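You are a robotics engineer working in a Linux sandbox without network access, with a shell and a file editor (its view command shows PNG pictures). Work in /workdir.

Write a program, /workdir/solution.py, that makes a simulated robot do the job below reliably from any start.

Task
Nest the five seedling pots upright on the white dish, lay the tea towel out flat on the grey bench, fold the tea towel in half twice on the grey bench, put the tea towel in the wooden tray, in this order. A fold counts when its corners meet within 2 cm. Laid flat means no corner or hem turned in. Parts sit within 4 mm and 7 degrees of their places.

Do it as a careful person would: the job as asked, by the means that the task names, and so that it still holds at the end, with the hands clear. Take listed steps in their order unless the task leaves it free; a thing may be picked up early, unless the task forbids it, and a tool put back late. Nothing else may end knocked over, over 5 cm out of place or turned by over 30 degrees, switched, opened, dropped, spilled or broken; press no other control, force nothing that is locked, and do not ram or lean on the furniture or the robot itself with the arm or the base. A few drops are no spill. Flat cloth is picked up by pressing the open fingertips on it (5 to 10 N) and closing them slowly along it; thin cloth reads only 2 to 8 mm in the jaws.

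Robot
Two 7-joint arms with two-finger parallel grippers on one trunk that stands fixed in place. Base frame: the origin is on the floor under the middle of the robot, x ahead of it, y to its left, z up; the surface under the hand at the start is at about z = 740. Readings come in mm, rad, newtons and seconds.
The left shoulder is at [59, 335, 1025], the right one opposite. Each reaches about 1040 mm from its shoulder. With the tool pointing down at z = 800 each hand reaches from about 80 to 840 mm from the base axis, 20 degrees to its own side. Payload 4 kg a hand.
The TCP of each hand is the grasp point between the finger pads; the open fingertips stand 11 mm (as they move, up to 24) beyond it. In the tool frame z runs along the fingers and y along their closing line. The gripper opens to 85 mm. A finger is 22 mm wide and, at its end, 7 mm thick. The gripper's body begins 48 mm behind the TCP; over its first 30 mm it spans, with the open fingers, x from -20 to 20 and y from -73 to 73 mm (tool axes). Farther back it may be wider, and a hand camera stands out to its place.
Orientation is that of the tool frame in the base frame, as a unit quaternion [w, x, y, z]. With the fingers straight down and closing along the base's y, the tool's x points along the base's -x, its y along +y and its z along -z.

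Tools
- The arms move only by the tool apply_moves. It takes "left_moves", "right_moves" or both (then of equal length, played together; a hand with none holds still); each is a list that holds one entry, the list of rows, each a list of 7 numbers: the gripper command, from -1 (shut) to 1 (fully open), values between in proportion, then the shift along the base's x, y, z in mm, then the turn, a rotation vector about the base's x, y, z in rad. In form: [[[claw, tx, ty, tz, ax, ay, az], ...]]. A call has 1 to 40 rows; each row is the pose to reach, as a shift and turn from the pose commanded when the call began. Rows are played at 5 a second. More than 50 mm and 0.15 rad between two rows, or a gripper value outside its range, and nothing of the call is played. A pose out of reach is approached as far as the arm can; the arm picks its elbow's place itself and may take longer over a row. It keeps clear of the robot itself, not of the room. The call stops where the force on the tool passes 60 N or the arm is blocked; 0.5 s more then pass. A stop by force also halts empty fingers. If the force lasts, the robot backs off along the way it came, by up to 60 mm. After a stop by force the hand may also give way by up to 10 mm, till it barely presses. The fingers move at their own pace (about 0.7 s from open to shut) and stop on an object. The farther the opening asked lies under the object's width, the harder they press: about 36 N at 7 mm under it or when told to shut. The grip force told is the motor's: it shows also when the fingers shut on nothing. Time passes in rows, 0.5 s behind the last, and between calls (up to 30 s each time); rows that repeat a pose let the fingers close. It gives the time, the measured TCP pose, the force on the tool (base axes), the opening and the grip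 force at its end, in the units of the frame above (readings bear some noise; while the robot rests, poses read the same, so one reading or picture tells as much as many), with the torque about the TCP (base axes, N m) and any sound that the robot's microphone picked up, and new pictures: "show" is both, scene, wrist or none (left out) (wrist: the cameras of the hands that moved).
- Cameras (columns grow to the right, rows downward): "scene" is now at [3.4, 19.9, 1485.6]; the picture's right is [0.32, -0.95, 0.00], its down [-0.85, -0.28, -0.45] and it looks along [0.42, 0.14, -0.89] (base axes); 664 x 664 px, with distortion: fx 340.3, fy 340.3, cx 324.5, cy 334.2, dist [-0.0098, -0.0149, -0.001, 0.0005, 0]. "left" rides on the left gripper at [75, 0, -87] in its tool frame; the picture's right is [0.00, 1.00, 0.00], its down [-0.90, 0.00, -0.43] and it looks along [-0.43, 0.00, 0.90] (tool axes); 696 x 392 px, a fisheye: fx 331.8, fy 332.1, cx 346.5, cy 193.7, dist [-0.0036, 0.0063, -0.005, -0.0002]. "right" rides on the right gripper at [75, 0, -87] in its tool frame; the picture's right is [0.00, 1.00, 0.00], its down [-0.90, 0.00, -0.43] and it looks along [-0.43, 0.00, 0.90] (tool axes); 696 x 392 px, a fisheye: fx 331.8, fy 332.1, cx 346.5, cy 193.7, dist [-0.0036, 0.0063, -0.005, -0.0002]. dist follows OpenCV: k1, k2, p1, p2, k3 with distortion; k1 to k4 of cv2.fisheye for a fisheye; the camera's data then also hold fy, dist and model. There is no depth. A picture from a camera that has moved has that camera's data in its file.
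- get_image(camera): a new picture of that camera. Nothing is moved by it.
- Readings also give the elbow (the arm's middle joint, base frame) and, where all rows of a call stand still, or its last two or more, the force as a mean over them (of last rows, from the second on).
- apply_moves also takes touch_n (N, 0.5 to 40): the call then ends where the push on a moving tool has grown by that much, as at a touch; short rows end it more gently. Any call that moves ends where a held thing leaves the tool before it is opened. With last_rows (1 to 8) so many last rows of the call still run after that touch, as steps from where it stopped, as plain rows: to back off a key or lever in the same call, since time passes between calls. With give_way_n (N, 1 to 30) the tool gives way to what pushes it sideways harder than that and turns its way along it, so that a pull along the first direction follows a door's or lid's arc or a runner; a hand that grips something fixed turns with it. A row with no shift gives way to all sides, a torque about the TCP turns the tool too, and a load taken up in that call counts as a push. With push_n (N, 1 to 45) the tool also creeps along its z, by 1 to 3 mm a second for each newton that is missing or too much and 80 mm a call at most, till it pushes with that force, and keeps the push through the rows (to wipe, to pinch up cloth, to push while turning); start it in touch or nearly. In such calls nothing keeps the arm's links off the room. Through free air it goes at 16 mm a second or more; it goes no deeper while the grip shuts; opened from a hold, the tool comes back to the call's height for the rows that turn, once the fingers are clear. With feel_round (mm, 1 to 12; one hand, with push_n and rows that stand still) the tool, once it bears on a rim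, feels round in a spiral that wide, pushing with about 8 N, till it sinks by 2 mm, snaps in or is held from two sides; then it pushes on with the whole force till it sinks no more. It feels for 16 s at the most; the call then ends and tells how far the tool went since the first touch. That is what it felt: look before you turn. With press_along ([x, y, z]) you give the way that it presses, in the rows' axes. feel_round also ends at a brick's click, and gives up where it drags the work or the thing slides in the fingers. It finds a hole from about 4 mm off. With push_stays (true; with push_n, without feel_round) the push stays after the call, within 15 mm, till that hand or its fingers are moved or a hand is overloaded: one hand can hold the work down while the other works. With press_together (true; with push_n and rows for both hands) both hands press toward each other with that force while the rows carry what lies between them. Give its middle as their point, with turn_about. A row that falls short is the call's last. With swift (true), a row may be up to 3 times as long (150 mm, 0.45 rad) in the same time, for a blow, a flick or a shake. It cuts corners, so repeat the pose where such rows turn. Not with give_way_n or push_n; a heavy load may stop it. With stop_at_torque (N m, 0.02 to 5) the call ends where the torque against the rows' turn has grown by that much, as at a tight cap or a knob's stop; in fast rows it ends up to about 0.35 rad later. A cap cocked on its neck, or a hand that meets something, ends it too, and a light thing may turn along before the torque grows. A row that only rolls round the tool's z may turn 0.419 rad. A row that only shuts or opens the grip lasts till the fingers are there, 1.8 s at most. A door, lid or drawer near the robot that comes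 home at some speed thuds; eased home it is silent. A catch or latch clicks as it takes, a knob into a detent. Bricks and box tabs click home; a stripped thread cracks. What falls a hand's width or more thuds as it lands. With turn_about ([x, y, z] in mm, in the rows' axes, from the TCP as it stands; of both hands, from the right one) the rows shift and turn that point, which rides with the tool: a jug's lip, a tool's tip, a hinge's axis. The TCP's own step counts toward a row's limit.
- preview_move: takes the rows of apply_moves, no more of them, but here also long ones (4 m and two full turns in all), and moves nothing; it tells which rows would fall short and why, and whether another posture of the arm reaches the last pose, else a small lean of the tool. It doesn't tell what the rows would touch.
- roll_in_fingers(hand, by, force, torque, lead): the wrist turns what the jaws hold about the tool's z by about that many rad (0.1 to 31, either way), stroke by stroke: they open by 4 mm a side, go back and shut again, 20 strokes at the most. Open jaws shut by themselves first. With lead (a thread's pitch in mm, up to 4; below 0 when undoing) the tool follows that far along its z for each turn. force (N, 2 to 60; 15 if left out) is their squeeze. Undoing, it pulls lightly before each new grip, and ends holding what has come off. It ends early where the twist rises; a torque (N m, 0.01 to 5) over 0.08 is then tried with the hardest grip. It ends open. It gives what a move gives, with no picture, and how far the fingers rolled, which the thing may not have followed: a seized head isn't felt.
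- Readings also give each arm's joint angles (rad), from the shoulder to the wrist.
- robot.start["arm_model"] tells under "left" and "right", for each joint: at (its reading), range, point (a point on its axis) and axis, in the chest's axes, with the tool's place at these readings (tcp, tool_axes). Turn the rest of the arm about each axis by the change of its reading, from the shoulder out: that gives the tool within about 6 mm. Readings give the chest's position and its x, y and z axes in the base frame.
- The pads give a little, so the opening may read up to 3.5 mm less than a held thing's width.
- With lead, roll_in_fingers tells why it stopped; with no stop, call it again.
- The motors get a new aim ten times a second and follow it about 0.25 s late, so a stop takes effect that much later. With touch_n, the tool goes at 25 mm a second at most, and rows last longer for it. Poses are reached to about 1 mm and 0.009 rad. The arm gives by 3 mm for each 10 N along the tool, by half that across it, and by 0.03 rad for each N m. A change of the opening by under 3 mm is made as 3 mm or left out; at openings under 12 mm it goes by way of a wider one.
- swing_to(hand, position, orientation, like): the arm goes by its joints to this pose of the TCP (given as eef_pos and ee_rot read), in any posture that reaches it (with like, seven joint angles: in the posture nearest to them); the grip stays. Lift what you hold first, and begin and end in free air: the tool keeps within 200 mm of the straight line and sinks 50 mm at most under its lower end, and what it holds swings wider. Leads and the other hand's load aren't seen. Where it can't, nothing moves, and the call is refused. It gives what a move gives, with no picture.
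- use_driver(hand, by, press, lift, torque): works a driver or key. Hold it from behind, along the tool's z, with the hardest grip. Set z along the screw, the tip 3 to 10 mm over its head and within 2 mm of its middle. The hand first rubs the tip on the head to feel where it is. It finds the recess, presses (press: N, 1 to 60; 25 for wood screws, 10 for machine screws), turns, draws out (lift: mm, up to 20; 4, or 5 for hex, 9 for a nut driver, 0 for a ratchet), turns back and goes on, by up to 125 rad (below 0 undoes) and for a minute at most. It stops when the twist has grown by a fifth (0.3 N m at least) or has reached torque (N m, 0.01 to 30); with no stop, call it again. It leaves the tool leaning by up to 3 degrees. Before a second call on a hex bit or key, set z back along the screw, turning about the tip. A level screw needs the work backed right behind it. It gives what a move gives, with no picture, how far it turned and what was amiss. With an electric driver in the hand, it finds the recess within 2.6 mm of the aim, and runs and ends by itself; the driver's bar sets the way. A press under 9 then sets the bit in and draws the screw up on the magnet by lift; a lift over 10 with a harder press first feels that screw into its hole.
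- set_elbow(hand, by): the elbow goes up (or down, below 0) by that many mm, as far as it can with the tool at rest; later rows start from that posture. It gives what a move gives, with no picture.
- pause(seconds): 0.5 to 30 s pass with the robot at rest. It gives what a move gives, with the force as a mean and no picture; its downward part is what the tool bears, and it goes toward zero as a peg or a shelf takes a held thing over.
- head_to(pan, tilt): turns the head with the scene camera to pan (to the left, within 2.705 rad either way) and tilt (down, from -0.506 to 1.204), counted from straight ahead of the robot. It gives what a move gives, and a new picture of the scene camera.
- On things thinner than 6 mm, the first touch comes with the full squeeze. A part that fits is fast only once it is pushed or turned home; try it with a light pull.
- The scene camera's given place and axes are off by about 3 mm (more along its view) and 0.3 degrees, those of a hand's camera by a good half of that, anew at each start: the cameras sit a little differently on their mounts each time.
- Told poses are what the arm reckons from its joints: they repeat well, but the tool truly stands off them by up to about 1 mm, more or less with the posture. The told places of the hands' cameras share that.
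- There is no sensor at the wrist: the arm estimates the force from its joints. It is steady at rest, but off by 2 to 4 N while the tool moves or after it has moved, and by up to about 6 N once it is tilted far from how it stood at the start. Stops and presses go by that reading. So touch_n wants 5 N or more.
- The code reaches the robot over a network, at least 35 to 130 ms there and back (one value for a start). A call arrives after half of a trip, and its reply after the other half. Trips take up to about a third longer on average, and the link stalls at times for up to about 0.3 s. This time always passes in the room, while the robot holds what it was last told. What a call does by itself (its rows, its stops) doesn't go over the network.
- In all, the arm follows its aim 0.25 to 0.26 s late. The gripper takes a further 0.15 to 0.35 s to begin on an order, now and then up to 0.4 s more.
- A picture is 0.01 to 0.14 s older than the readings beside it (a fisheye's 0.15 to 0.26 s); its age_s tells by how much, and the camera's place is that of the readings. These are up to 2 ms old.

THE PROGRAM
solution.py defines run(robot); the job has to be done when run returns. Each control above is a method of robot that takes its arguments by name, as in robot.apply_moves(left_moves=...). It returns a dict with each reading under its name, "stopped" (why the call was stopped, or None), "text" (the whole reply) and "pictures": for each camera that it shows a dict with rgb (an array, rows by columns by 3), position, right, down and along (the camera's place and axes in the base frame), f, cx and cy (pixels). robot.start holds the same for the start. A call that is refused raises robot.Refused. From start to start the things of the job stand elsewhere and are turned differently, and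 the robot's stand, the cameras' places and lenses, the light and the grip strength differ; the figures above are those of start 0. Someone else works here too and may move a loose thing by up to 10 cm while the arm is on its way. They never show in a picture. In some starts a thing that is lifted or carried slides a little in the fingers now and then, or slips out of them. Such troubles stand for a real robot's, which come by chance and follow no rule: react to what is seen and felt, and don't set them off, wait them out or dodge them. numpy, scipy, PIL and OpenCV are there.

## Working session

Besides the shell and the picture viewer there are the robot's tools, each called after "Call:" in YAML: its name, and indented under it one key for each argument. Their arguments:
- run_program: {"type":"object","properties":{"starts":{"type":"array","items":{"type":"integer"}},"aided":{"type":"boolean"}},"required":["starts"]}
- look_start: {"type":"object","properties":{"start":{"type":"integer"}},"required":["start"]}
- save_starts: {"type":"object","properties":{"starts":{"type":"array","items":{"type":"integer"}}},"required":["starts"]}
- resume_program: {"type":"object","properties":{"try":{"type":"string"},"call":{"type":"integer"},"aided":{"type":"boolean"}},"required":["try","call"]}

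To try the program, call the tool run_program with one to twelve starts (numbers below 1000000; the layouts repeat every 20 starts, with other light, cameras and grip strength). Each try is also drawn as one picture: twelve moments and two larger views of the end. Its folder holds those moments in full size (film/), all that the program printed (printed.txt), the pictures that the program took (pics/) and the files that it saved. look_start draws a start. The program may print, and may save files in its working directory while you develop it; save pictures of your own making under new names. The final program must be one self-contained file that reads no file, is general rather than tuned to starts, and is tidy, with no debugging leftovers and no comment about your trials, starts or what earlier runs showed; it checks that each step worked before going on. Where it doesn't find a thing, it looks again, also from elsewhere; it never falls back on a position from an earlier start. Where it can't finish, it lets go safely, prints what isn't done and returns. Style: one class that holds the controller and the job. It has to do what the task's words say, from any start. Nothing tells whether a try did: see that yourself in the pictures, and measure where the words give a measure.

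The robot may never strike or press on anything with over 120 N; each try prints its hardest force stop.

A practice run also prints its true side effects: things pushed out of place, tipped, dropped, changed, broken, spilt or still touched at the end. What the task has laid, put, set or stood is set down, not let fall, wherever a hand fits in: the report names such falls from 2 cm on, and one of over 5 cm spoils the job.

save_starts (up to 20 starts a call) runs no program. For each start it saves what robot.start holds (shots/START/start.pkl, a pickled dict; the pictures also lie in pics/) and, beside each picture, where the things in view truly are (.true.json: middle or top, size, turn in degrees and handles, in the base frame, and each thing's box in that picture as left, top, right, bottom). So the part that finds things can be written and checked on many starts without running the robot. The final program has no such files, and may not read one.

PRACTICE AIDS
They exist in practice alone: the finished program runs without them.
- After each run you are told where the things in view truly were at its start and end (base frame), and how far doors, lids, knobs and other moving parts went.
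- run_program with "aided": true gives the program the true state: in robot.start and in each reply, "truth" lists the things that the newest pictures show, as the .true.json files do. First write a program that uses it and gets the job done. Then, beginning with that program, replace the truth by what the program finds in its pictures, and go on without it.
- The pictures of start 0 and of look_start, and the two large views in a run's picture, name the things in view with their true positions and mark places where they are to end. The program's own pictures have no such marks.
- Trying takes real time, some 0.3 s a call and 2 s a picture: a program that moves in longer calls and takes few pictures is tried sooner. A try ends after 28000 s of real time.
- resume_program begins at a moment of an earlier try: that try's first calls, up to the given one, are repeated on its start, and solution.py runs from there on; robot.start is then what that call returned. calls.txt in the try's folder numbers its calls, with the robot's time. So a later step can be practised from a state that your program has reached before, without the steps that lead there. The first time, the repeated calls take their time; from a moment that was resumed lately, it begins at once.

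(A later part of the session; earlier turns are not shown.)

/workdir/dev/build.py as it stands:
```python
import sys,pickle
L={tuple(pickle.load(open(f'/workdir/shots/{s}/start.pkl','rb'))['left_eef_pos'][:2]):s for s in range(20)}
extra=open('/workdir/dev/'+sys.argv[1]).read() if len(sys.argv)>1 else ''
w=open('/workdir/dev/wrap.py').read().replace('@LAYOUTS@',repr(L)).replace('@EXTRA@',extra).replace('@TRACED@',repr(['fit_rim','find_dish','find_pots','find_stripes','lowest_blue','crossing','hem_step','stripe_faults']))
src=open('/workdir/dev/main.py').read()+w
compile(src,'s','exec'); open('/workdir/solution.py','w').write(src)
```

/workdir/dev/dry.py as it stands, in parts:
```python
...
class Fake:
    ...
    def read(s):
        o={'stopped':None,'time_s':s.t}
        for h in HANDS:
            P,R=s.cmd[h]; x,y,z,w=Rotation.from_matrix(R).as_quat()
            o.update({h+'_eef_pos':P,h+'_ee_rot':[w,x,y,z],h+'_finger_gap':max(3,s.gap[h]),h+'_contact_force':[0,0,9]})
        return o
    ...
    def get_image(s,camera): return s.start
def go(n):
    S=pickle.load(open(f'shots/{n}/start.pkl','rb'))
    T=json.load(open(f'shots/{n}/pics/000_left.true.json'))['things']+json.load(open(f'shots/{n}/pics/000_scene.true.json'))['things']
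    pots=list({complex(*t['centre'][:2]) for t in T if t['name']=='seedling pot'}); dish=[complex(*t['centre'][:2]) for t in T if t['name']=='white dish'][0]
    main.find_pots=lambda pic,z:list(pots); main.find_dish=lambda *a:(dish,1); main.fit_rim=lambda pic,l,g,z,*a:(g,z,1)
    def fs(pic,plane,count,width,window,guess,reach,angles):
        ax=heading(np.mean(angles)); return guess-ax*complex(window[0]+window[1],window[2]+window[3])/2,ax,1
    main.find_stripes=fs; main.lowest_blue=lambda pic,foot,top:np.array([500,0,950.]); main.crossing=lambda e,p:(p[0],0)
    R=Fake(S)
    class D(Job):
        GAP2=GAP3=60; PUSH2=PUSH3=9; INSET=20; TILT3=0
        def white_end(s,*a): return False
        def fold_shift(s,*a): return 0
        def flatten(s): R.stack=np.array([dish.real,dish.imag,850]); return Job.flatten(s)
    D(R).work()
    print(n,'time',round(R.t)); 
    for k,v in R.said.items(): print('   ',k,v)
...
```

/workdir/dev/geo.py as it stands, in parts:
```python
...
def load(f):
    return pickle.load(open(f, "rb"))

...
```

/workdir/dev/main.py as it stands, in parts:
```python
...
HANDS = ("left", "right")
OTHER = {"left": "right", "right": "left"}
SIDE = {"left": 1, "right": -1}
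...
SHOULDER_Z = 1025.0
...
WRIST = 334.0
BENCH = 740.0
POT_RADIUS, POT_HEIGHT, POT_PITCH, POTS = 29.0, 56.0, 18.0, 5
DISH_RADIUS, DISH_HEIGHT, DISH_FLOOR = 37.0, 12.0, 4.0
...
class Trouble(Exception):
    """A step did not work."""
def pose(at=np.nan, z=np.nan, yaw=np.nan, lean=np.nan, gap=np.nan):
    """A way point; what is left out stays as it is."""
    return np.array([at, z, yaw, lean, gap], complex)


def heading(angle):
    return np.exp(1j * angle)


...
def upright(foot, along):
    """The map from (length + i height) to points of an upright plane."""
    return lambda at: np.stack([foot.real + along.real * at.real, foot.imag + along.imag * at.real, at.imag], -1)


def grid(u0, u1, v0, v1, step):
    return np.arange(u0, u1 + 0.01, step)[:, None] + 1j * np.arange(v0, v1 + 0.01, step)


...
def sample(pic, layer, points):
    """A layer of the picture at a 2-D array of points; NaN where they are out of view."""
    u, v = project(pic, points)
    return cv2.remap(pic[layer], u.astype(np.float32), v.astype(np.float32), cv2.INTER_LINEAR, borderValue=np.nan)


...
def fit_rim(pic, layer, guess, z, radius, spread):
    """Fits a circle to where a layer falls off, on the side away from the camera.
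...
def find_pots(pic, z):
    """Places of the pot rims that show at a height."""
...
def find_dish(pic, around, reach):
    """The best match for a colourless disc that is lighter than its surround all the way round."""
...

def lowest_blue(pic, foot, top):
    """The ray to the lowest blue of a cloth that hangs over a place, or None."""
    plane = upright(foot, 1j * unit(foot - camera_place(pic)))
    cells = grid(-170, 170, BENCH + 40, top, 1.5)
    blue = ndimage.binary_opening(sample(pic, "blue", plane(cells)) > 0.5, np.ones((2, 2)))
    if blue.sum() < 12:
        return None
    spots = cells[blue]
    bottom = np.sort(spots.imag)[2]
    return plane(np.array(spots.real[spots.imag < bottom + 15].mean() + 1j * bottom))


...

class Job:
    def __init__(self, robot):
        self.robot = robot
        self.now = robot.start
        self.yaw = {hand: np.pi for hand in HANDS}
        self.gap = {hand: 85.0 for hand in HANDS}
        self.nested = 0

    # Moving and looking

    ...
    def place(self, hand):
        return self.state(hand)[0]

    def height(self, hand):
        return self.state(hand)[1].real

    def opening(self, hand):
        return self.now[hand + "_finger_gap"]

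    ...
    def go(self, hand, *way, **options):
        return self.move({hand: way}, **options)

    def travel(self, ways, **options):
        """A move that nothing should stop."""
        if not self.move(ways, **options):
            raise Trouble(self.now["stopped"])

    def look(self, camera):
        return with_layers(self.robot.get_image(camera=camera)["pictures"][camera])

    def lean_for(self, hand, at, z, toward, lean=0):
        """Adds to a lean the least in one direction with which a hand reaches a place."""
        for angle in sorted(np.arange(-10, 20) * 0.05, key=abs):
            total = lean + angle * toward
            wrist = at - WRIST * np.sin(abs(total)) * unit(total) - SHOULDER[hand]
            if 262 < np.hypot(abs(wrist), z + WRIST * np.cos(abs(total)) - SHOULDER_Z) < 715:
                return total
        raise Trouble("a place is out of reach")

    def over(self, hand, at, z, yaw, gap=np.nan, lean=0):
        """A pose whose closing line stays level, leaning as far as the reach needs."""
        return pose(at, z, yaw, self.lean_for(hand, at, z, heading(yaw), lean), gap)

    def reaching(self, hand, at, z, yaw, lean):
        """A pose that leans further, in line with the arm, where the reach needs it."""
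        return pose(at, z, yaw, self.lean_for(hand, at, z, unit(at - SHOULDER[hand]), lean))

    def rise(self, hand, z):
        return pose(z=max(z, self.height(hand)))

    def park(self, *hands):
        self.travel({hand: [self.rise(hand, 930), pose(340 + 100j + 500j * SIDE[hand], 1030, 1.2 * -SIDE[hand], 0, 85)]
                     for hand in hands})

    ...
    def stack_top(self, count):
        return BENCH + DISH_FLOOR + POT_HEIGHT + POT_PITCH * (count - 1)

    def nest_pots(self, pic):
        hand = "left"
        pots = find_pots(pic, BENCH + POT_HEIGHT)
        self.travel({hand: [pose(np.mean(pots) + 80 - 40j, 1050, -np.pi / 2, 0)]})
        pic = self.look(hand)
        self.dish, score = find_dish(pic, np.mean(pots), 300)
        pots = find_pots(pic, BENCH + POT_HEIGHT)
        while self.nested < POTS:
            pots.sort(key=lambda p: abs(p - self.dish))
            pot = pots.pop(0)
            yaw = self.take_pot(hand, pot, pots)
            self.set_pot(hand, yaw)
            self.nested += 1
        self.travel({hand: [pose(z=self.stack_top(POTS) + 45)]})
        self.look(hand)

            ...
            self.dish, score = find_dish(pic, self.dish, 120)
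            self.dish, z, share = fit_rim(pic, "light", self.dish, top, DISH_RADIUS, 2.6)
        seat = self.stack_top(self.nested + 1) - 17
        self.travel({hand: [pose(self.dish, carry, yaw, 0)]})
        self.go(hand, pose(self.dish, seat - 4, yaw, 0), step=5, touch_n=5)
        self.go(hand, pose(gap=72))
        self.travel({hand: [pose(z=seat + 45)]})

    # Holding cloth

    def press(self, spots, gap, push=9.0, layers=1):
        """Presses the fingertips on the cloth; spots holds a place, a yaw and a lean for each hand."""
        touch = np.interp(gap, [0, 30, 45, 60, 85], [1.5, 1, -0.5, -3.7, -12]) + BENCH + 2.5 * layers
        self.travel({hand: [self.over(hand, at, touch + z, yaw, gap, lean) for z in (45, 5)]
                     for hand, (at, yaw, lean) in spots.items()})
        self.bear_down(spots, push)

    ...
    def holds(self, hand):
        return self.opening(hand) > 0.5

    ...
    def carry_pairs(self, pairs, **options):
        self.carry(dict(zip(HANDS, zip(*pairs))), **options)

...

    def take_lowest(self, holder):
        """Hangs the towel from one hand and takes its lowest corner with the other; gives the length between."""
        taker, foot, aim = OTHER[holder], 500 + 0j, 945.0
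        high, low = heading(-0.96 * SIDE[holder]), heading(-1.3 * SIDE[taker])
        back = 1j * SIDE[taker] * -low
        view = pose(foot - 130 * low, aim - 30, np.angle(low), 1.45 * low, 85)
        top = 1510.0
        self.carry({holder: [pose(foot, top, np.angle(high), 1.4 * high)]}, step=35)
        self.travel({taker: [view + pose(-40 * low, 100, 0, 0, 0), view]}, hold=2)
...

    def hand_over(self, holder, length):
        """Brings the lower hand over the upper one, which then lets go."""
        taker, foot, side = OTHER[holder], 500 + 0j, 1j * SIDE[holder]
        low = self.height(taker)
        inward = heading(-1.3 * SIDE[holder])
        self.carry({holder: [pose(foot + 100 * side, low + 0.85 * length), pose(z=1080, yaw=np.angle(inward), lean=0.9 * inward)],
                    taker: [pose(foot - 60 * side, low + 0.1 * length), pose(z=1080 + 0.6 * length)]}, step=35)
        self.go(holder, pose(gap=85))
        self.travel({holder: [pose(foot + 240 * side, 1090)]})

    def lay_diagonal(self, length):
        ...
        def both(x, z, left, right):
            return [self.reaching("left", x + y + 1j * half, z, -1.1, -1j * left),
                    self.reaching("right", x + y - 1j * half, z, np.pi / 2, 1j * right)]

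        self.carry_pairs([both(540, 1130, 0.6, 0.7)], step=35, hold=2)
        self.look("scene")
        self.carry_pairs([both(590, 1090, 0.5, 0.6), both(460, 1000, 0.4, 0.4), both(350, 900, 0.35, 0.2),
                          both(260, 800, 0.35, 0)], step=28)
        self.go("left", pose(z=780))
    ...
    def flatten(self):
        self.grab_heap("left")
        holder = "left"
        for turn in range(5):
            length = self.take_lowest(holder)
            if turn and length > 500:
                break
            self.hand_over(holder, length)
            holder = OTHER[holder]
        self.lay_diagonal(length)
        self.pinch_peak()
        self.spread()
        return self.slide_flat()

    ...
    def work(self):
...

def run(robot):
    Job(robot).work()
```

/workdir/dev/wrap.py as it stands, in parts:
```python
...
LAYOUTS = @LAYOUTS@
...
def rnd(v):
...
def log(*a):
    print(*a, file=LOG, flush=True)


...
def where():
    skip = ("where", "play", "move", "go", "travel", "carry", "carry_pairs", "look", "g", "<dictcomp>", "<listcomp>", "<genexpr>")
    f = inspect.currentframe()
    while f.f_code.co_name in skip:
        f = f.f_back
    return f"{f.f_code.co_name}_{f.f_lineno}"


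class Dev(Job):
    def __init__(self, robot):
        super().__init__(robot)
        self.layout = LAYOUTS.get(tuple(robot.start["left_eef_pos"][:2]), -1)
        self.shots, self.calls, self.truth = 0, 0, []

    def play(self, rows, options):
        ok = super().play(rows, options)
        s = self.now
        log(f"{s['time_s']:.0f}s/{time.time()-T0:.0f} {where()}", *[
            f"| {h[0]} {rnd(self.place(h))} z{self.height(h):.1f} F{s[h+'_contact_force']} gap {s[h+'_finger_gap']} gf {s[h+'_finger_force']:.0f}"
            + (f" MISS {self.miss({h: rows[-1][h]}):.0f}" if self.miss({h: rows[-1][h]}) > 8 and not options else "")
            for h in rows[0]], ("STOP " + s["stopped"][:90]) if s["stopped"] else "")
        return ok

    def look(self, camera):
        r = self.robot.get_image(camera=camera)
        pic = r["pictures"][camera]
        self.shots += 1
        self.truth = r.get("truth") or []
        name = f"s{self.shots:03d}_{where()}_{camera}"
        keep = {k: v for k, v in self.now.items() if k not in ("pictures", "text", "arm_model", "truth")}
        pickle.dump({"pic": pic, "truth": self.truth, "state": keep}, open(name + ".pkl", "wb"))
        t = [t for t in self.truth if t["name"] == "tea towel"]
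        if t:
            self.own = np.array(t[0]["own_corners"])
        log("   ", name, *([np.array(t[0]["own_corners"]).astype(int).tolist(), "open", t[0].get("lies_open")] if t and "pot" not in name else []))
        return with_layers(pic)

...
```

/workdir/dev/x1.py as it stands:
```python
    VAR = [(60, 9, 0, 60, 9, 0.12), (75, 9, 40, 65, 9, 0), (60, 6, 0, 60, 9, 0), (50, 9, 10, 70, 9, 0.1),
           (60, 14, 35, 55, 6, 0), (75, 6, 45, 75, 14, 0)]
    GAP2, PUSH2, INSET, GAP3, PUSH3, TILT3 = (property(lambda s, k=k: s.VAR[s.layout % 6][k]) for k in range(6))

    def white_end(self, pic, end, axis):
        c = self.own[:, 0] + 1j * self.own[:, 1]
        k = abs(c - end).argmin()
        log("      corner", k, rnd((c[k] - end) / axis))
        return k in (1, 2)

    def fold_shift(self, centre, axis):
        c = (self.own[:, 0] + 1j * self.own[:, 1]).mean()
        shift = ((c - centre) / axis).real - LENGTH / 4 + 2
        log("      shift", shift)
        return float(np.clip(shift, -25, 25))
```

View /workdir/viz/a.png

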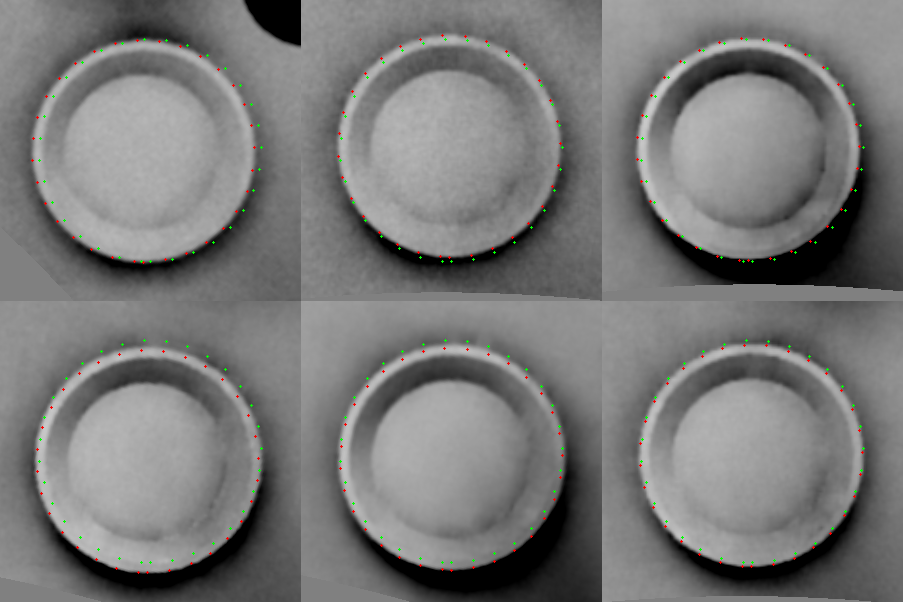

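```bash
cd /workdir && head -12 runs/011_start0/calls.txt | cut -c1-200; tail -3 runs/011_start0/calls.txt | cut -c1-200; cp dev/main.py dev/main_v1.py; python - <<'EOF'
import re
src=open('/workdir/dev/main.py').read()

a=src.index('def lowest_blue'); b=src.index('class Job:')
src=src[:a]+'''def hanging_outline(before, after, plane, cells):
    """For each column of an upright plane, how far down the cloth has come between two pictures."""
    points = plane(cells)
    change = sample(after, "light", points) - sample(before, "light", points)
    change = cv2.GaussianBlur(np.nan_to_num(change - np.nanmedian(change)), (0, 0), 1.0)
    plain = (sample(after, "red", points) < 0.15) & (sample(after, "yellow", points) < 0.3)
    cloth = (abs(change) > 0.08) & plain & (sample(after, "light", points) > -1.2) | (sample(after, "blue", points) > 0.5)
    labels, _ = ndimage.label(ndimage.binary_opening(cloth, np.ones((3, 3))))
    cloth = (np.bincount(labels.ravel())[labels] > 60) & (labels > 0)
    return np.where(cloth, cells.imag, np.inf).min(1)


def lowest_tip(outlines, heights, eye, plane, cells):
    """The lowest tip of a cloth that was seen at three heights, or None; a nearer tip seems to sink faster."""
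    across = cells.real[:, 0]
    if np.isinf(outlines[-1]).all():
        return None
    column = across[outlines[-1] < outlines[-1].min() + 3]
    column = column[abs(column - across[outlines[-1].argmin()]) < 15].mean()
    seen = np.array([outline[abs(across - column) < 9].min() for outline in outlines])
    if np.isinf(seen).any() or seen[0] <= seen[2] or abs(seen[0] + seen[2] - 2 * seen[1]) > 9:
        return None
    depth = (heights[0] - heights[2]) / (seen[0] - seen[2])
    return eye + depth * (plane(np.array(column + 1j * seen[2])) - eye) if 0.45 < depth < 1.6 else None


'''+src[b:]

a=src.index('    def nest_pots'); b=src.index('    # Holding cloth')
src=src[:a]+'''    def rim(self, pic, layer, guess, z, radius, spread):
        """Fits a rim in a picture of the left hand, allowing for how its camera sits."""
        centre, z, share = fit_rim(pic, layer, guess, z, radius, spread)
        return centre - self.skew * heading(self.yaw["left"]), z, share

    def overview(self, around):
        self.travel({"left": [self.rise("left", 900), self.over("left", around - 20j, 1050, -np.pi / 2, 85)]}, hold=1)
        return self.look("left")

    def locate_dish(self, pic):
        """Finds the dish from two opposite sides, which also shows how far off the camera sits."""
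        pots = find_pots(pic, BENCH + POT_HEIGHT)
        around = np.mean(pots) if pots else 450 + 450j
        for shift in (80, 100 - 120j, 100 + 120j, -60):
            self.dish, score = find_dish(self.overview(around + shift), around, 300)
            if score > 0.7:
                break
        else:
            raise Trouble("the dish does not show")
        self.skew, seen = 0, []
        for yaw in (-np.pi / 2, np.pi / 2):
            self.travel({"left": [pose(self.dish - 50 * heading(yaw), 850, yaw, 0)]}, hold=2)
            pic = self.look("left")
            self.dish, _ = find_dish(pic, self.dish, 110)
            seen.append(self.rim(pic, "light", self.dish, BENCH + DISH_HEIGHT, DISH_RADIUS, 2.6)[0])
        if abs(seen[1] - seen[0]) < 12:
            self.dish, self.skew = np.mean(seen), (seen[1] - seen[0]) / 2j

    def locate_stack(self, pic):
        """Follows the dish if it has been moved, and counts the pots on it by the height of the top rim."""
        if self.nested:
            top = self.stack_top(self.nested)
            fits = [self.rim(pic, "red", pot, top, POT_RADIUS, 2.2) for pot in find_pots(pic, top) if abs(pot - self.dish) < 110]
            fits = [fit for fit in fits if fit[2] > 0.6 and fit[1] < self.height("left") - 10]
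            if not fits:
                raise Trouble("the stack does not show")
            centre, z, _ = min(fits, key=lambda fit: abs(fit[0] - self.dish) + 3 * abs(fit[1] - top))
            self.nested = int(np.clip(round((z - self.stack_top(0)) / POT_PITCH), 1, POTS))
        else:
            centre, score = find_dish(pic, self.dish, 110)
            if score < 0.6:
                raise Trouble("the dish does not show")
            centre = self.rim(pic, "light", centre, BENCH + DISH_HEIGHT, DISH_RADIUS, 2.6)[0]
        if abs(centre - self.dish) > 6:
            self.dish = centre

    def loose_pots(self, pic):
        pots = [pot for pot in find_pots(pic, BENCH + POT_HEIGHT) if abs(pot - self.dish) > 55]
        return sorted(pots, key=lambda pot: abs(pot - self.dish))

    def nest_pots(self, pic):
        self.locate_dish(pic)
        pots = []
        for attempt in range(4 * POTS):
            try:
                if self.nested == POTS:
                    self.travel({"left": [pose(self.dish - 55 * heading(self.yaw["left"]), self.stack_top(POTS) + 50)]}, hold=1)
                    self.locate_stack(self.look("left"))
                    if self.nested == POTS:
                        return
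                if not pots:
                    pots = self.loose_pots(self.overview(self.dish - 70 + 50j + (attempt > 0) * 110 * heading(attempt)))
                if pots:
                    self.set_pot(self.take_pot(pots.pop(0), pots))
            except Trouble as trouble:
                print("Trying a pot again:", trouble)
                pots = []
        raise Trouble("not all pots could be nested")

    def take_pot(self, pot, others):
        others = np.array([*others, self.dish])

        def room(yaw):
            fingers = pot + heading(yaw) * np.array([11 + 48j, -11 + 48j, 11 - 48j, -11 - 48j])
            return min(abs(fingers[:, None] - others).min(), POT_RADIUS + 22) - abs(yaw)

        yaw = max(np.linspace(-np.pi / 2, np.pi / 2, 13), key=room)
        rim = BENCH + POT_HEIGHT
        clear = max(rim, self.stack_top(self.nested)) + 25
        self.travel({"left": [self.rise("left", clear), self.over("left", pot, clear, yaw, 74), pose(z=rim + 35)]}, hold=1)
        pic = self.look("left")
        near = [seen for seen in find_pots(pic, rim) if abs(seen - pot) < 25]
        if not near:
            raise Trouble("the pot has moved")
        pot, z, share = self.rim(pic, "red", near[0], rim, POT_RADIUS, 1.8)
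        if share < 0.6 or abs(z - rim) > 12:
            raise Trouble("the pot does not stand upright")
        self.travel({"left": [self.over("left", pot, rim + 8, yaw)]})
        self.go("left", pose(pot, rim - 17), step=5, touch_n=8)
        if self.height("left") < rim - 12:
            self.go("left", pose(gap=52))
        if not self.has_pot():
            self.go("left", pose(gap=74))
            raise Trouble("the pot was missed")
        return yaw

    def has_pot(self):
        return 54.5 < self.opening("left") < 62

    def set_pot(self, yaw):
        carry = max(self.stack_top(self.nested), BENCH + POT_HEIGHT) + POT_HEIGHT - 3
        self.travel({"left": [pose(z=carry), pose(self.dish - 55 * heading(yaw), carry, yaw, 0)]}, hold=1)
        self.locate_stack(self.look("left"))
        if not self.has_pot():
            raise Trouble("the pot slipped out")
        seat = self.stack_top(self.nested + 1) - 17
        self.travel({"left": [pose(self.dish, carry, yaw, 0)]})
        self.go("left", pose(self.dish, seat - 4, yaw, 0), step=5, touch_n=5)
        self.go("left", pose(gap=72))
        self.travel({"left": [pose(z=seat + 45)]})
        self.nested += 1

'''+src[b:]

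a=src.index('    def take_lowest'); b=src.index('    def hand_over')
src=src[:a]+'''    def find_tip(self, holder, foot, facing):
        """Lowers the hanging towel in steps before the other hand's camera, till its lowest tip is located."""
        taker, high = OTHER[holder], heading(-0.96 * SIDE[holder])
        self.carry({holder: [pose(foot, 1600, np.angle(high), 1.45 * high)]}, step=35)
        self.travel({taker: [pose(foot - 200 * facing, 1000, np.angle(facing), 1.22 * facing, 85)]}, hold=8)
        pic = self.look(taker)
        plane, cells = upright(foot, 1j * facing), grid(-190, 190, 800, 1060, 1.5)
        outlines, heights = [], []
        for z in range(1545, 960, -55):
            self.carry({holder: [pose(foot, z)]}, step=20, hold=2)
            before, pic = pic, self.look(taker)
            outlines.append(hanging_outline(before, pic, plane, cells))
            heights.append(self.height(holder))
            tip = lowest_tip(outlines[-3:], heights[-3:], pic["position"], plane, cells) if len(heights) > 2 else None
            if tip is not None:
                return complex(*tip[:2]), tip[2]
            if outlines[-1].min() < 830:
                break
        return None

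    def take_lowest(self, holder):
        """Hangs the towel from one hand and takes its lowest corner with the other; gives the length between."""
        taker, foot = OTHER[holder], 480 + 0j
        for bearing in (1.3, 1.0, 1.55, 1.2):
            facing = heading(-bearing * SIDE[taker])
            tip = self.find_tip(holder, foot, facing)
            if tip is None:
                continue
            at, z = tip[0], tip[1] + 17
            if z < 900:
                self.carry({holder: [pose(z=self.height(holder) + 900 - z)]}, step=20)
                z = 900
            self.travel({taker: [pose(at - 90 * facing, z, lean=1.5 * facing), pose(at + 20 * facing, z)]}, step=30)
            self.look(taker)
            self.go(taker, pose(gap=0))
            self.look(taker)
            if self.holds(taker):
                return np.hypot(abs(self.place(holder) - at), self.height(holder) - z)
            self.travel({taker: [pose(at - 120 * facing, gap=85)]})
        raise Trouble("the towel's lowest corner could not be taken")

'''+src[b:]
src=src.replace('''            return [self.reaching("left", x + y + 1j * half, z, -1.1, -1j * left),
                    self.reaching("right", x + y - 1j * half, z, np.pi / 2, 1j * right)]

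        self.carry_pairs([both(540, 1130, 0.6, 0.7)], step=35, hold=2)
        self.look("scene")
        self.carry_pairs([both(590, 1090, 0.5, 0.6), both(460, 1000, 0.4, 0.4), both(350, 900, 0.35, 0.2),
                          both(260, 800, 0.35, 0)], step=28)''','''            return [self.reaching("left", x + y + 1j * half, z, -1.1, -1j * left),
                    self.reaching("right", x + y - 1j * half, z, np.pi / 2, 1j * right)]

        self.carry_pairs([both(540, 1130, 0.2, 0.4)], step=35, hold=2)
        self.look("scene")
        self.carry_pairs([both(590, 1090, 0.2, 0.4), both(460, 1000, 0.2, 0.3), both(350, 900, 0.3, 0.2),
                          both(260, 800, 0.35, 0)], step=28)''')
src=src.replace("z + WRIST * np.cos(abs(total)) - SHOULDER_Z) < 715","z + WRIST * np.cos(abs(total)) - SHOULDER_Z) < 700")
src=src.replace("taker, foot, side = OTHER[holder], 500 + 0j,","taker, foot, side = OTHER[holder], 480 + 0j,")
src=src.replace("        self.nested = 0\n","        self.nested = 0\n        self.skew = 0\n")
src=src.replace('''        for turn in range(5):
            length = self.take_lowest(holder)
            if turn and length > 500:
                break
            self.hand_over(holder, length)
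            holder = OTHER[holder]
''','''        for turn in range(5):
            length = self.take_lowest(holder)
            if turn and length > 500 or turn == 4:
                break
            self.hand_over(holder, length)
            holder = OTHER[holder]
''')
open('/workdir/dev/main.py','w').write(src)

w=open('/workdir/dev/wrap.py').read()
w=w.replace('''class Dev(Job):
    def __init__(self, robot):
        super().__init__(robot)
''','''class Counter:
    def __init__(self, robot):
        self.robot, self.start, self.Refused, self.n = robot, robot.start, robot.Refused, 0

    def __getattr__(self, name):
        def call(**k):
            self.n += 1
            return getattr(self.robot, name)(**k)
        return call


def staged(name):
    def g(self, *a):
        state = {k: v for k, v in vars(self).items() if k not in ("robot", "now", "truth")}
        log(f"== {name}{rnd(a) if name != 'nest_pots' else ''} after call {self.robot.n}")
        pickle.dump((name, a if name != "nest_pots" else (), state, self.robot.n), open(f"stage_{self.robot.n}_{name}.stage", "wb"))
        return getattr(Job, name)(self, *a)
    return g


class Dev(Job):
    def __init__(self, robot):
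        super().__init__(Counter(robot))
''')
w=w.replace('''def run(robot):
    job = Dev(robot)
    try:
        job.work()
''','''for _n in @STAGES@:
    if hasattr(Job, _n) and _n not in vars(Dev):
        setattr(Dev, _n, staged(_n))
RESUME = @RESUME@


def run(robot):
    job = Dev(robot)
    try:
        key = min(RESUME, key=lambda k: abs(np.array(k) - [*robot.start["left_eef_pos"], *robot.start["right_eef_pos"]]).sum()) if RESUME and robot.start["time_s"] > 0 else None
        if key:
            name, args, state, job.robot.n = pickle.loads(RESUME[key])
            vars(job).update(state)
            log("resumed at", name, job.robot.n, "time", robot.start["time_s"])
            job.resumed(name, args)
        else:
            job.work()
''')
w=w.replace("        log(f\"== {name}","        state[\"key\"] = (*self.now[\"left_eef_pos\"], *self.now[\"right_eef_pos\"])\n        log(f\"== {name}")
w=w.replace('''"<genexpr>")''','''"<genexpr>", "overview")''')
open('/workdir/dev/wrap.py','w').write(w)
open('/workdir/dev/build.py','w').write('''import sys,pickle
# build.py extra.py [stage files...]
L={tuple(pickle.load(open(f'/workdir/shots/{s}/start.pkl','rb'))['left_eef_pos'][:2]):s for s in range(20)}
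extra=open('/workdir/dev/'+sys.argv[1]).read() if len(sys.argv)>1 else ''
R={}
for f in sys.argv[2:]:
    b=open(f,'rb').read(); R[pickle.loads(b)[2]['key']]=b
w=open('/workdir/dev/wrap.py').read().replace('@LAYOUTS@',repr(L)).replace('@EXTRA@',extra).replace('@RESUME@',repr(R))
w=w.replace('@TRACED@',repr(['fit_rim','find_dish','find_pots','find_stripes','lowest_tip','hem_step','stripe_faults']))
w=w.replace('@STAGES@',repr(['nest_pots','grab_heap','take_lowest','lay_diagonal','pinch_peak','spread','slide_flat','fold_once','fold_again','stow','let_go']))
src=open('/workdir/dev/main.py').read()+w
compile(src,'s','exec'); open('/workdir/solution.py','w').write(src)
''')
x=open('/workdir/dev/x1.py').read()
x+='''
    def resumed(self, name, args):
        order = ["lay_diagonal", "pinch_peak", "spread", "slide_flat", "fold_once", "fold_again", "stow"]
        for step in order[order.index(name):]:
            out = getattr(self, step)(*args)
            args = () if out is None else out if isinstance(out, tuple) else (out,)
        self.park(*HANDS)
        self.look("scene")
'''
open('/workdir/dev/x1.py','w').write(x)
d=open('/workdir/dev/dry.py').read()
d=d.replace("main.lowest_blue=lambda pic,foot,top:np.array([500,0,950.]); main.crossing=lambda e,p:(p[0],0)","main.hanging_outline=lambda *a:np.array([900.]); main.lowest_tip=lambda *a:np.array([480+DX,DY,905.])")
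d=d.replace("def go(n):","DX,DY=0,0\ndef go(n):")
d=d.replace("        def flatten(s)","        def has_pot(s): return True\n        def locate_stack(s,pic): pass\n        def flatten(s)")
open('/workdir/dev/dry.py','w').write(d)
EOF
time python dev/dry.py 0 8 19
```

```text
1 7.2 s apply_moves
2 8.3 s head_to
3 8.3 s get_image
4 9.6 s apply_moves
5 9.6 s get_image
6 12.5 s apply_moves
7 12.5 s get_image
8 13.3 s apply_moves
9 15.1 s apply_moves
10 16.9 s apply_moves
11 18.2 s apply_moves
12 18.3 s get_image
101 154.1 s get_image
102 155.3 s apply_moves
103 155.3 s get_image
0 time 254
    ('spread', 630, 'clash') -28.92
    ('pinch_line', 721, 'clash') -23.58
    ('press', 495, 'clash') -31.13
    ('fold_again', 741, 'clash') -35.3
    ('fold_again', 742, 'clash') -20.0
    ('fold_again', 747, 'clash') -20.68
    ('view_fold', 729, 'clash') -15.73
    ('stow', 758, 'clash') -37.98
    ('stow', 761, 'clash') -26.52
    ('stow', 763, 'clash') -28.72
8 time 254
    ('spread', 630, 'clash') -28.95
    ('pinch_line', 721, 'clash') 16.0
    ('press', 495, 'clash') 6.46
    ('bear_down', 501, 'clash') -10.66
    ('pinch', 507, 'clash') -10.75
    ('fold_again', 741, 'clash') 0.93
    ('fold_again', 742, 'clash') 11.56
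    ('fold_again', 744, 'clash') -5.74
    ('fold_again', 746, 'clash') -6.86
    ('fold_again', 747, 'clash') 11.94
    ('view_fold', 729, 'clash') 15.49
    ('stow', 758, 'clash') -4.62
    ('stow', 761, 'clash') -19.53
    ('stow', 763, 'clash') -33.6
19 time 256
    ('spread', 630, 'clash') -28.92
    ('pinch_line', 721, 'clash') -30.55
    ('press', 495, 'clash') -38.6
    ('fold_again', 742, 'clash') -27.46
    ('fold_again', 747, 'clash') -27.71
    ('view_fold', 729, 'clash') -22.6
    ('stow', 761, 'clash') 3.95
    ('stow', 763, 'clash') 7.32
    ('stow', 765, 'clash') -17.64
    ('stow', 766, 'clash') -1.05
    ('park', 347, 'clash') -0.75
real	0m9.236s
user	0m9.030s
sys	0m0.393s
```

```bash
cd /workdir && python dev/build.py x1.py
```

```text
(no output)
```

Call:
run_program:
  starts: [6,8,11,13,15,16]
  aided: true

```text
start 6: the program ran to its end; ended at 200 s after 153 calls; force stops 0; side effects: tea towel is still touched; picture: runs/012_start6/film.png
truly, at the start (base frame, mm): white dish middle [505.0, 479.0, 746.0], turned -76.0 degrees; seedling pot middle [276.0, 593.0, 768.0], turned -97.0 degrees; seedling pot middle [276.0, 488.0, 768.0], turned -93.0 degrees; seedling pot middle [380.0, 594.0, 768.0], turned -93.0 degrees; seedling pot middle [404.0, 513.0, 768.0], turned -90.0 degrees; seedling pot middle [494.0, 600.0, 768.0], turned -94.0 degrees; tea towel middle [448.0, 157.0, 766.0], its own corners [[466.0, 305.0, 741.0], [388.0, 156.0, 743.0], [527.0, 67.0, 741.0], [435.0, 152.0, 816.0]], 20% lying open; grey bench top [580.0, 180.0, 740.0], turned 90.0 degrees; linen tray top [482.0, -148.0, 746.0], turned -79.0 degrees; wooden tray middle [482.0, -148.0, 755.0], turned -79.0 degrees
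truly, at the end (base frame, mm): white dish middle [505.0, 479.0, 746.0], turned -76.0 degrees; seedling pot middle [504.0, 480.0, 844.0], turned -98.0 degrees; seedling pot middle [504.0, 479.0, 826.0], turned -93.0 degrees; seedling pot middle [505.0, 480.0, 808.0], turned -93.0 degrees; seedling pot middle [506.0, 480.0, 772.0], turned -91.0 degrees; seedling pot middle [506.0, 481.0, 790.0], turned -94.0 degrees; tea towel middle [476.0, -10.0, 1104.0], its own corners [[424.0, 28.0, 938.0], [473.0, -53.0, 962.0], [493.0, -70.0, 1072.0], [457.0, 36.0, 1158.0]], 7% lying open; grey bench top [580.0, 180.0, 740.0], turned 90.0 degrees; linen tray top [482.0, -148.0, 746.0], turned -79.0 degrees; wooden tray middle [482.0, -148.0, 755.0], turned -79.0 degrees
der)
  File "solution.py", line 846, in g
    return getattr(Job, name)(self, *a)
           ~~~~~~~~~~~~~~~~~~^^^^^^^^^^
  File "solution.py", line 575, in take_lowest
    raise Trouble("the towel's lowest corner could not be taken")
<run_path>.Trouble: the towel's lowest corner could not be taken

start 8: the program ran to its end; ended at 291 s after 174 calls; force stops 0; side effects: tea towel is still touched; picture: runs/012_start8/film.png
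truly, at the start (base frame, mm): white dish middle [498.0, 548.0, 746.0], turned -69.0 degrees; seedling pot middle [263.0, 690.0, 768.0], turned -88.0 degrees; seedling pot middle [290.0, 597.0, 768.0], turned -92.0 degrees; seedling pot middle [373.0, 691.0, 768.0], turned -118.0 degrees; seedling pot middle [388.0, 593.0, 768.0], turned -86.0 degrees; seedling pot middle [487.0, 679.0, 768.0], turned -88.0 degrees; tea towel middle [448.0, 257.0, 766.0], its own corners [[466.0, 405.0, 741.0], [388.0, 256.0, 743.0], [527.0, 167.0, 741.0], [435.0, 252.0, 816.0]], 20% lying open; grey bench top [580.0, 280.0, 740.0], turned 90.0 degrees; linen tray top [422.0, -31.0, 746.0], turned -75.0 degrees; wooden tray middle [422.0, -31.0, 755.0], turned -75.0 degrees
truly, at the end (base frame, mm): seedling pot middle [586.0, 535.0, 768.0], turned -113.0 degrees; seedling pot middle [564.0, 543.0, 768.0], turned -112.0 degrees; seedling pot middle [527.0, 556.0, 770.0], turned -111.0 degrees; seedling pot middle [545.0, 549.0, 769.0], turned -110.0 degrees; tea towel middle [391.0, 274.0, 752.0], its own corners [[486.0, 66.0, 747.0], [496.0, 249.0, 745.0], [461.0, 452.0, 741.0], [498.0, 361.0, 741.0]], 53% lying open; grey bench top [580.0, 280.0, 740.0], turned 90.0 degrees; linen tray top [422.0, -31.0, 746.0], turned -75.0 degrees; wooden tray middle [422.0, -31.0, 755.0], turned -75.0 degrees; yellow t-shirt middle [808.0, 174.0, 772.0], its own corners (two of the hem, then the upper outer ends) [[729.0, 170.0, 741.0], [801.0, 178.0, 741.0], [857.0, 76.0, 741.0], [753.0, 251.0, 741.0]], the middle of its top edge [892.0, 152.0, 745.0], 20% lying open
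.py", line 741, in fold_again
    self.carry({hand: [pose(z=BENCH + 70)] for hand in HANDS}, step=15)
    ~~~~~~~~~~^^^^^^^^^^^^^^^^^^^^^^^^^^^^^^^^^^^^^^^^^^^^^^^^^^^^^^^^^
  File "solution.py", line 515, in carry
    raise Trouble("the towel slipped out")
<run_path>.Trouble: the towel slipped out

start 11: the program ran to its end; ended at 346 s after 271 calls; force stops 0; side effects: tea towel is still touched; picture: runs/012_start11/film.png
truly, at the start (base frame, mm): white dish middle [511.0, 464.0, 746.0], turned -113.0 degrees; seedling pot middle [295.0, 610.0, 768.0], turned -65.0 degrees; seedling pot middle [288.0, 516.0, 768.0], turned -103.0 degrees; seedling pot middle [414.0, 623.0, 768.0], turned -96.0 degrees; seedling pot middle [381.0, 491.0, 768.0], turned -104.0 degrees; seedling pot middle [490.0, 595.0, 768.0], turned -90.0 degrees; tea towel middle [448.0, 157.0, 766.0], its own corners [[466.0, 305.0, 741.0], [388.0, 156.0, 743.0], [527.0, 67.0, 741.0], [435.0, 152.0, 816.0]], 20% lying open; grey bench top [580.0, 180.0, 740.0], turned 90.0 degrees; linen tray top [454.0, -158.0, 746.0], turned -114.0 degrees; wooden tray middle [454.0, -158.0, 755.0], turned -114.0 degrees
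truly, at the end (base frame, mm): white dish middle [511.0, 464.0, 746.0], turned -113.0 degrees; seedling pot middle [512.0, 464.0, 844.0], turned -64.0 degrees; seedling pot middle [512.0, 464.0, 772.0], turned -89.0 degrees; tea towel middle [466.0, 5.0, 1153.0], its own corners [[513.0, 44.0, 939.0], [532.0, -9.0, 1358.0], [533.0, -45.0, 1242.0], [419.0, -33.0, 875.0]], 9% lying open; grey bench top [580.0, 180.0, 740.0], turned 90.0 degrees; linen tray top [454.0, -158.0, 746.0], turned -114.0 degrees
Trying a pot again: the pot has moved
der)
  File "solution.py", line 846, in g
    return getattr(Job, name)(self, *a)
           ~~~~~~~~~~~~~~~~~~^^^^^^^^^^
  File "solution.py", line 575, in take_lowest
    raise Trouble("the towel's lowest corner could not be taken")
<run_path>.Trouble: the towel's lowest corner could not be taken

start 13: the program ran to its end; ended at 203 s after 155 calls; force stops 0; side effects: tea towel is still touched; picture: runs/012_start13/film.png
truly, at the start (base frame, mm): white dish middle [506.0, 463.0, 746.0], turned -71.0 degrees; seedling pot middle [268.0, 621.0, 768.0], turned -99.0 degrees; seedling pot middle [285.0, 520.0, 768.0], turned -97.0 degrees; seedling pot middle [380.0, 618.0, 768.0], turned -111.0 degrees; seedling pot middle [387.0, 501.0, 768.0], turned -69.0 degrees; seedling pot middle [483.0, 596.0, 768.0], turned -84.0 degrees; tea towel middle [448.0, 157.0, 766.0], its own corners [[466.0, 305.0, 741.0], [388.0, 157.0, 743.0], [527.0, 68.0, 741.0], [435.0, 153.0, 816.0]], 20% lying open; grey bench top [580.0, 180.0, 740.0], turned 90.0 degrees; linen tray top [454.0, -137.0, 746.0], turned -74.0 degrees; wooden tray middle [454.0, -137.0, 755.0], turned -74.0 degrees
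truly, at the end (base frame, mm): white dish middle [507.0, 463.0, 746.0], turned -71.0 degrees; seedling pot middle [506.0, 463.0, 844.0], turned -99.0 degrees; seedling pot middle [507.0, 463.0, 826.0], turned -95.0 degrees; seedling pot middle [507.0, 462.0, 808.0], turned -107.0 degrees; seedling pot middle [507.0, 463.0, 772.0], turned -68.0 degrees; seedling pot middle [507.0, 463.0, 790.0], turned -83.0 degrees; tea towel middle [476.0, -14.0, 1101.0], its own corners [[441.0, 55.0, 943.0], [461.0, -37.0, 940.0], [523.0, -68.0, 1057.0], [458.0, 32.0, 1161.0]], 8% lying open; grey bench top [580.0, 180.0, 740.0], turned 90.0 degrees; linen tray top [454.0, -137.0, 746.0], turned -74.0 degrees; wooden tray middle [454.0, -137.0, 755.0], turned -74.0 degrees
der)
  File "solution.py", line 846, in g
    return getattr(Job, name)(self, *a)
           ~~~~~~~~~~~~~~~~~~^^^^^^^^^^
  File "solution.py", line 575, in take_lowest
    raise Trouble("the towel's lowest corner could not be taken")
<run_path>.Trouble: the towel's lowest corner could not be taken

start 15: the program ran to its end; ended at 356 s after 285 calls; force stops 0; side effects: tea towel is still touched; picture: runs/012_start15/film.png
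truly, at the start (base frame, mm): white dish middle [509.0, 488.0, 746.0], turned -78.0 degrees; seedling pot middle [255.0, 600.0, 768.0], turned -74.0 degrees; seedling pot middle [280.0, 487.0, 768.0], turned -97.0 degrees; seedling pot middle [369.0, 623.0, 768.0], turned -97.0 degrees; seedling pot middle [392.0, 496.0, 768.0], turned -85.0 degrees; seedling pot middle [481.0, 583.0, 768.0], turned -94.0 degrees; tea towel middle [448.0, 157.0, 766.0], its own corners [[466.0, 305.0, 741.0], [388.0, 156.0, 743.0], [527.0, 67.0, 741.0], [435.0, 152.0, 816.0]], 20% lying open; grey bench top [580.0, 180.0, 740.0], turned 90.0 degrees; linen tray top [487.0, -132.0, 746.0], turned -91.0 degrees; wooden tray middle [487.0, -132.0, 755.0], turned -91.0 degrees
truly, at the end (base frame, mm): white dish middle [509.0, 488.0, 746.0], turned -78.0 degrees; seedling pot middle [509.0, 488.0, 844.0], turned -74.0 degrees; seedling pot middle [509.0, 488.0, 826.0], turned -98.0 degrees; seedling pot middle [510.0, 488.0, 808.0], turned -97.0 degrees; seedling pot middle [511.0, 488.0, 790.0], turned -85.0 degrees; seedling pot middle [510.0, 488.0, 772.0], turned -94.0 degrees; tea towel middle [501.0, 5.0, 1170.0], its own corners [[459.0, -14.0, 1283.0], [534.0, -19.0, 932.0], [515.0, 5.0, 911.0], [485.0, -60.0, 1242.0]], 10% lying open; grey bench top [580.0, 180.0, 740.0], turned 90.0 degrees; linen tray top [487.0, -132.0, 746.0], turned -91.0 degrees; wooden tray middle [487.0, -132.0, 755.0], turned -91.0 degrees
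der)
  File "solution.py", line 846, in g
    return getattr(Job, name)(self, *a)
           ~~~~~~~~~~~~~~~~~~^^^^^^^^^^
  File "solution.py", line 575, in take_lowest
    raise Trouble("the towel's lowest corner could not be taken")
<run_path>.Trouble: the towel's lowest corner could not be taken

start 16: the program ran to its end; ended at 353 s after 196 calls; force stops 0; side effects: none; picture: runs/012_start16/film.png
truly, at the start (base frame, mm): white dish middle [509.0, 449.0, 746.0], turned -51.0 degrees; seedling pot middle [289.0, 593.0, 768.0], turned -80.0 degrees; seedling pot middle [292.0, 488.0, 768.0], turned -95.0 degrees; seedling pot middle [384.0, 603.0, 768.0], turned -100.0 degrees; seedling pot middle [380.0, 471.0, 768.0], turned -125.0 degrees; seedling pot middle [489.0, 587.0, 768.0], turned -102.0 degrees; tea towel middle [448.0, 157.0, 766.0], its own corners [[466.0, 305.0, 741.0], [388.0, 156.0, 743.0], [527.0, 67.0, 741.0], [435.0, 152.0, 816.0]], 20% lying open; grey bench top [580.0, 180.0, 740.0], turned 90.0 degrees; linen tray top [480.0, -169.0, 746.0], turned -113.0 degrees; wooden tray middle [480.0, -169.0, 755.0], turned -113.0 degrees
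truly, at the end (base frame, mm): white dish middle [509.0, 449.0, 746.0], turned -51.0 degrees; seedling pot middle [509.0, 449.0, 844.0], turned -80.0 degrees; seedling pot middle [509.0, 449.0, 826.0], turned -96.0 degrees; seedling pot middle [510.0, 449.0, 808.0], turned -101.0 degrees; seedling pot middle [510.0, 450.0, 772.0], turned -125.0 degrees; seedling pot middle [510.0, 449.0, 790.0], turned -101.0 degrees; tea towel middle [502.0, -129.0, 756.0], its own corners [[589.0, -241.0, 748.0], [574.0, -207.0, 750.0], [590.0, -234.0, 747.0], [601.0, -216.0, 747.0]], 22% lying open; grey bench top [580.0, 180.0, 740.0], turned 90.0 degrees; linen tray top [480.0, -169.0, 746.0], turned -113.0 degrees; wooden tray middle [480.0, -169.0, 755.0], turned -113.0 degrees
```

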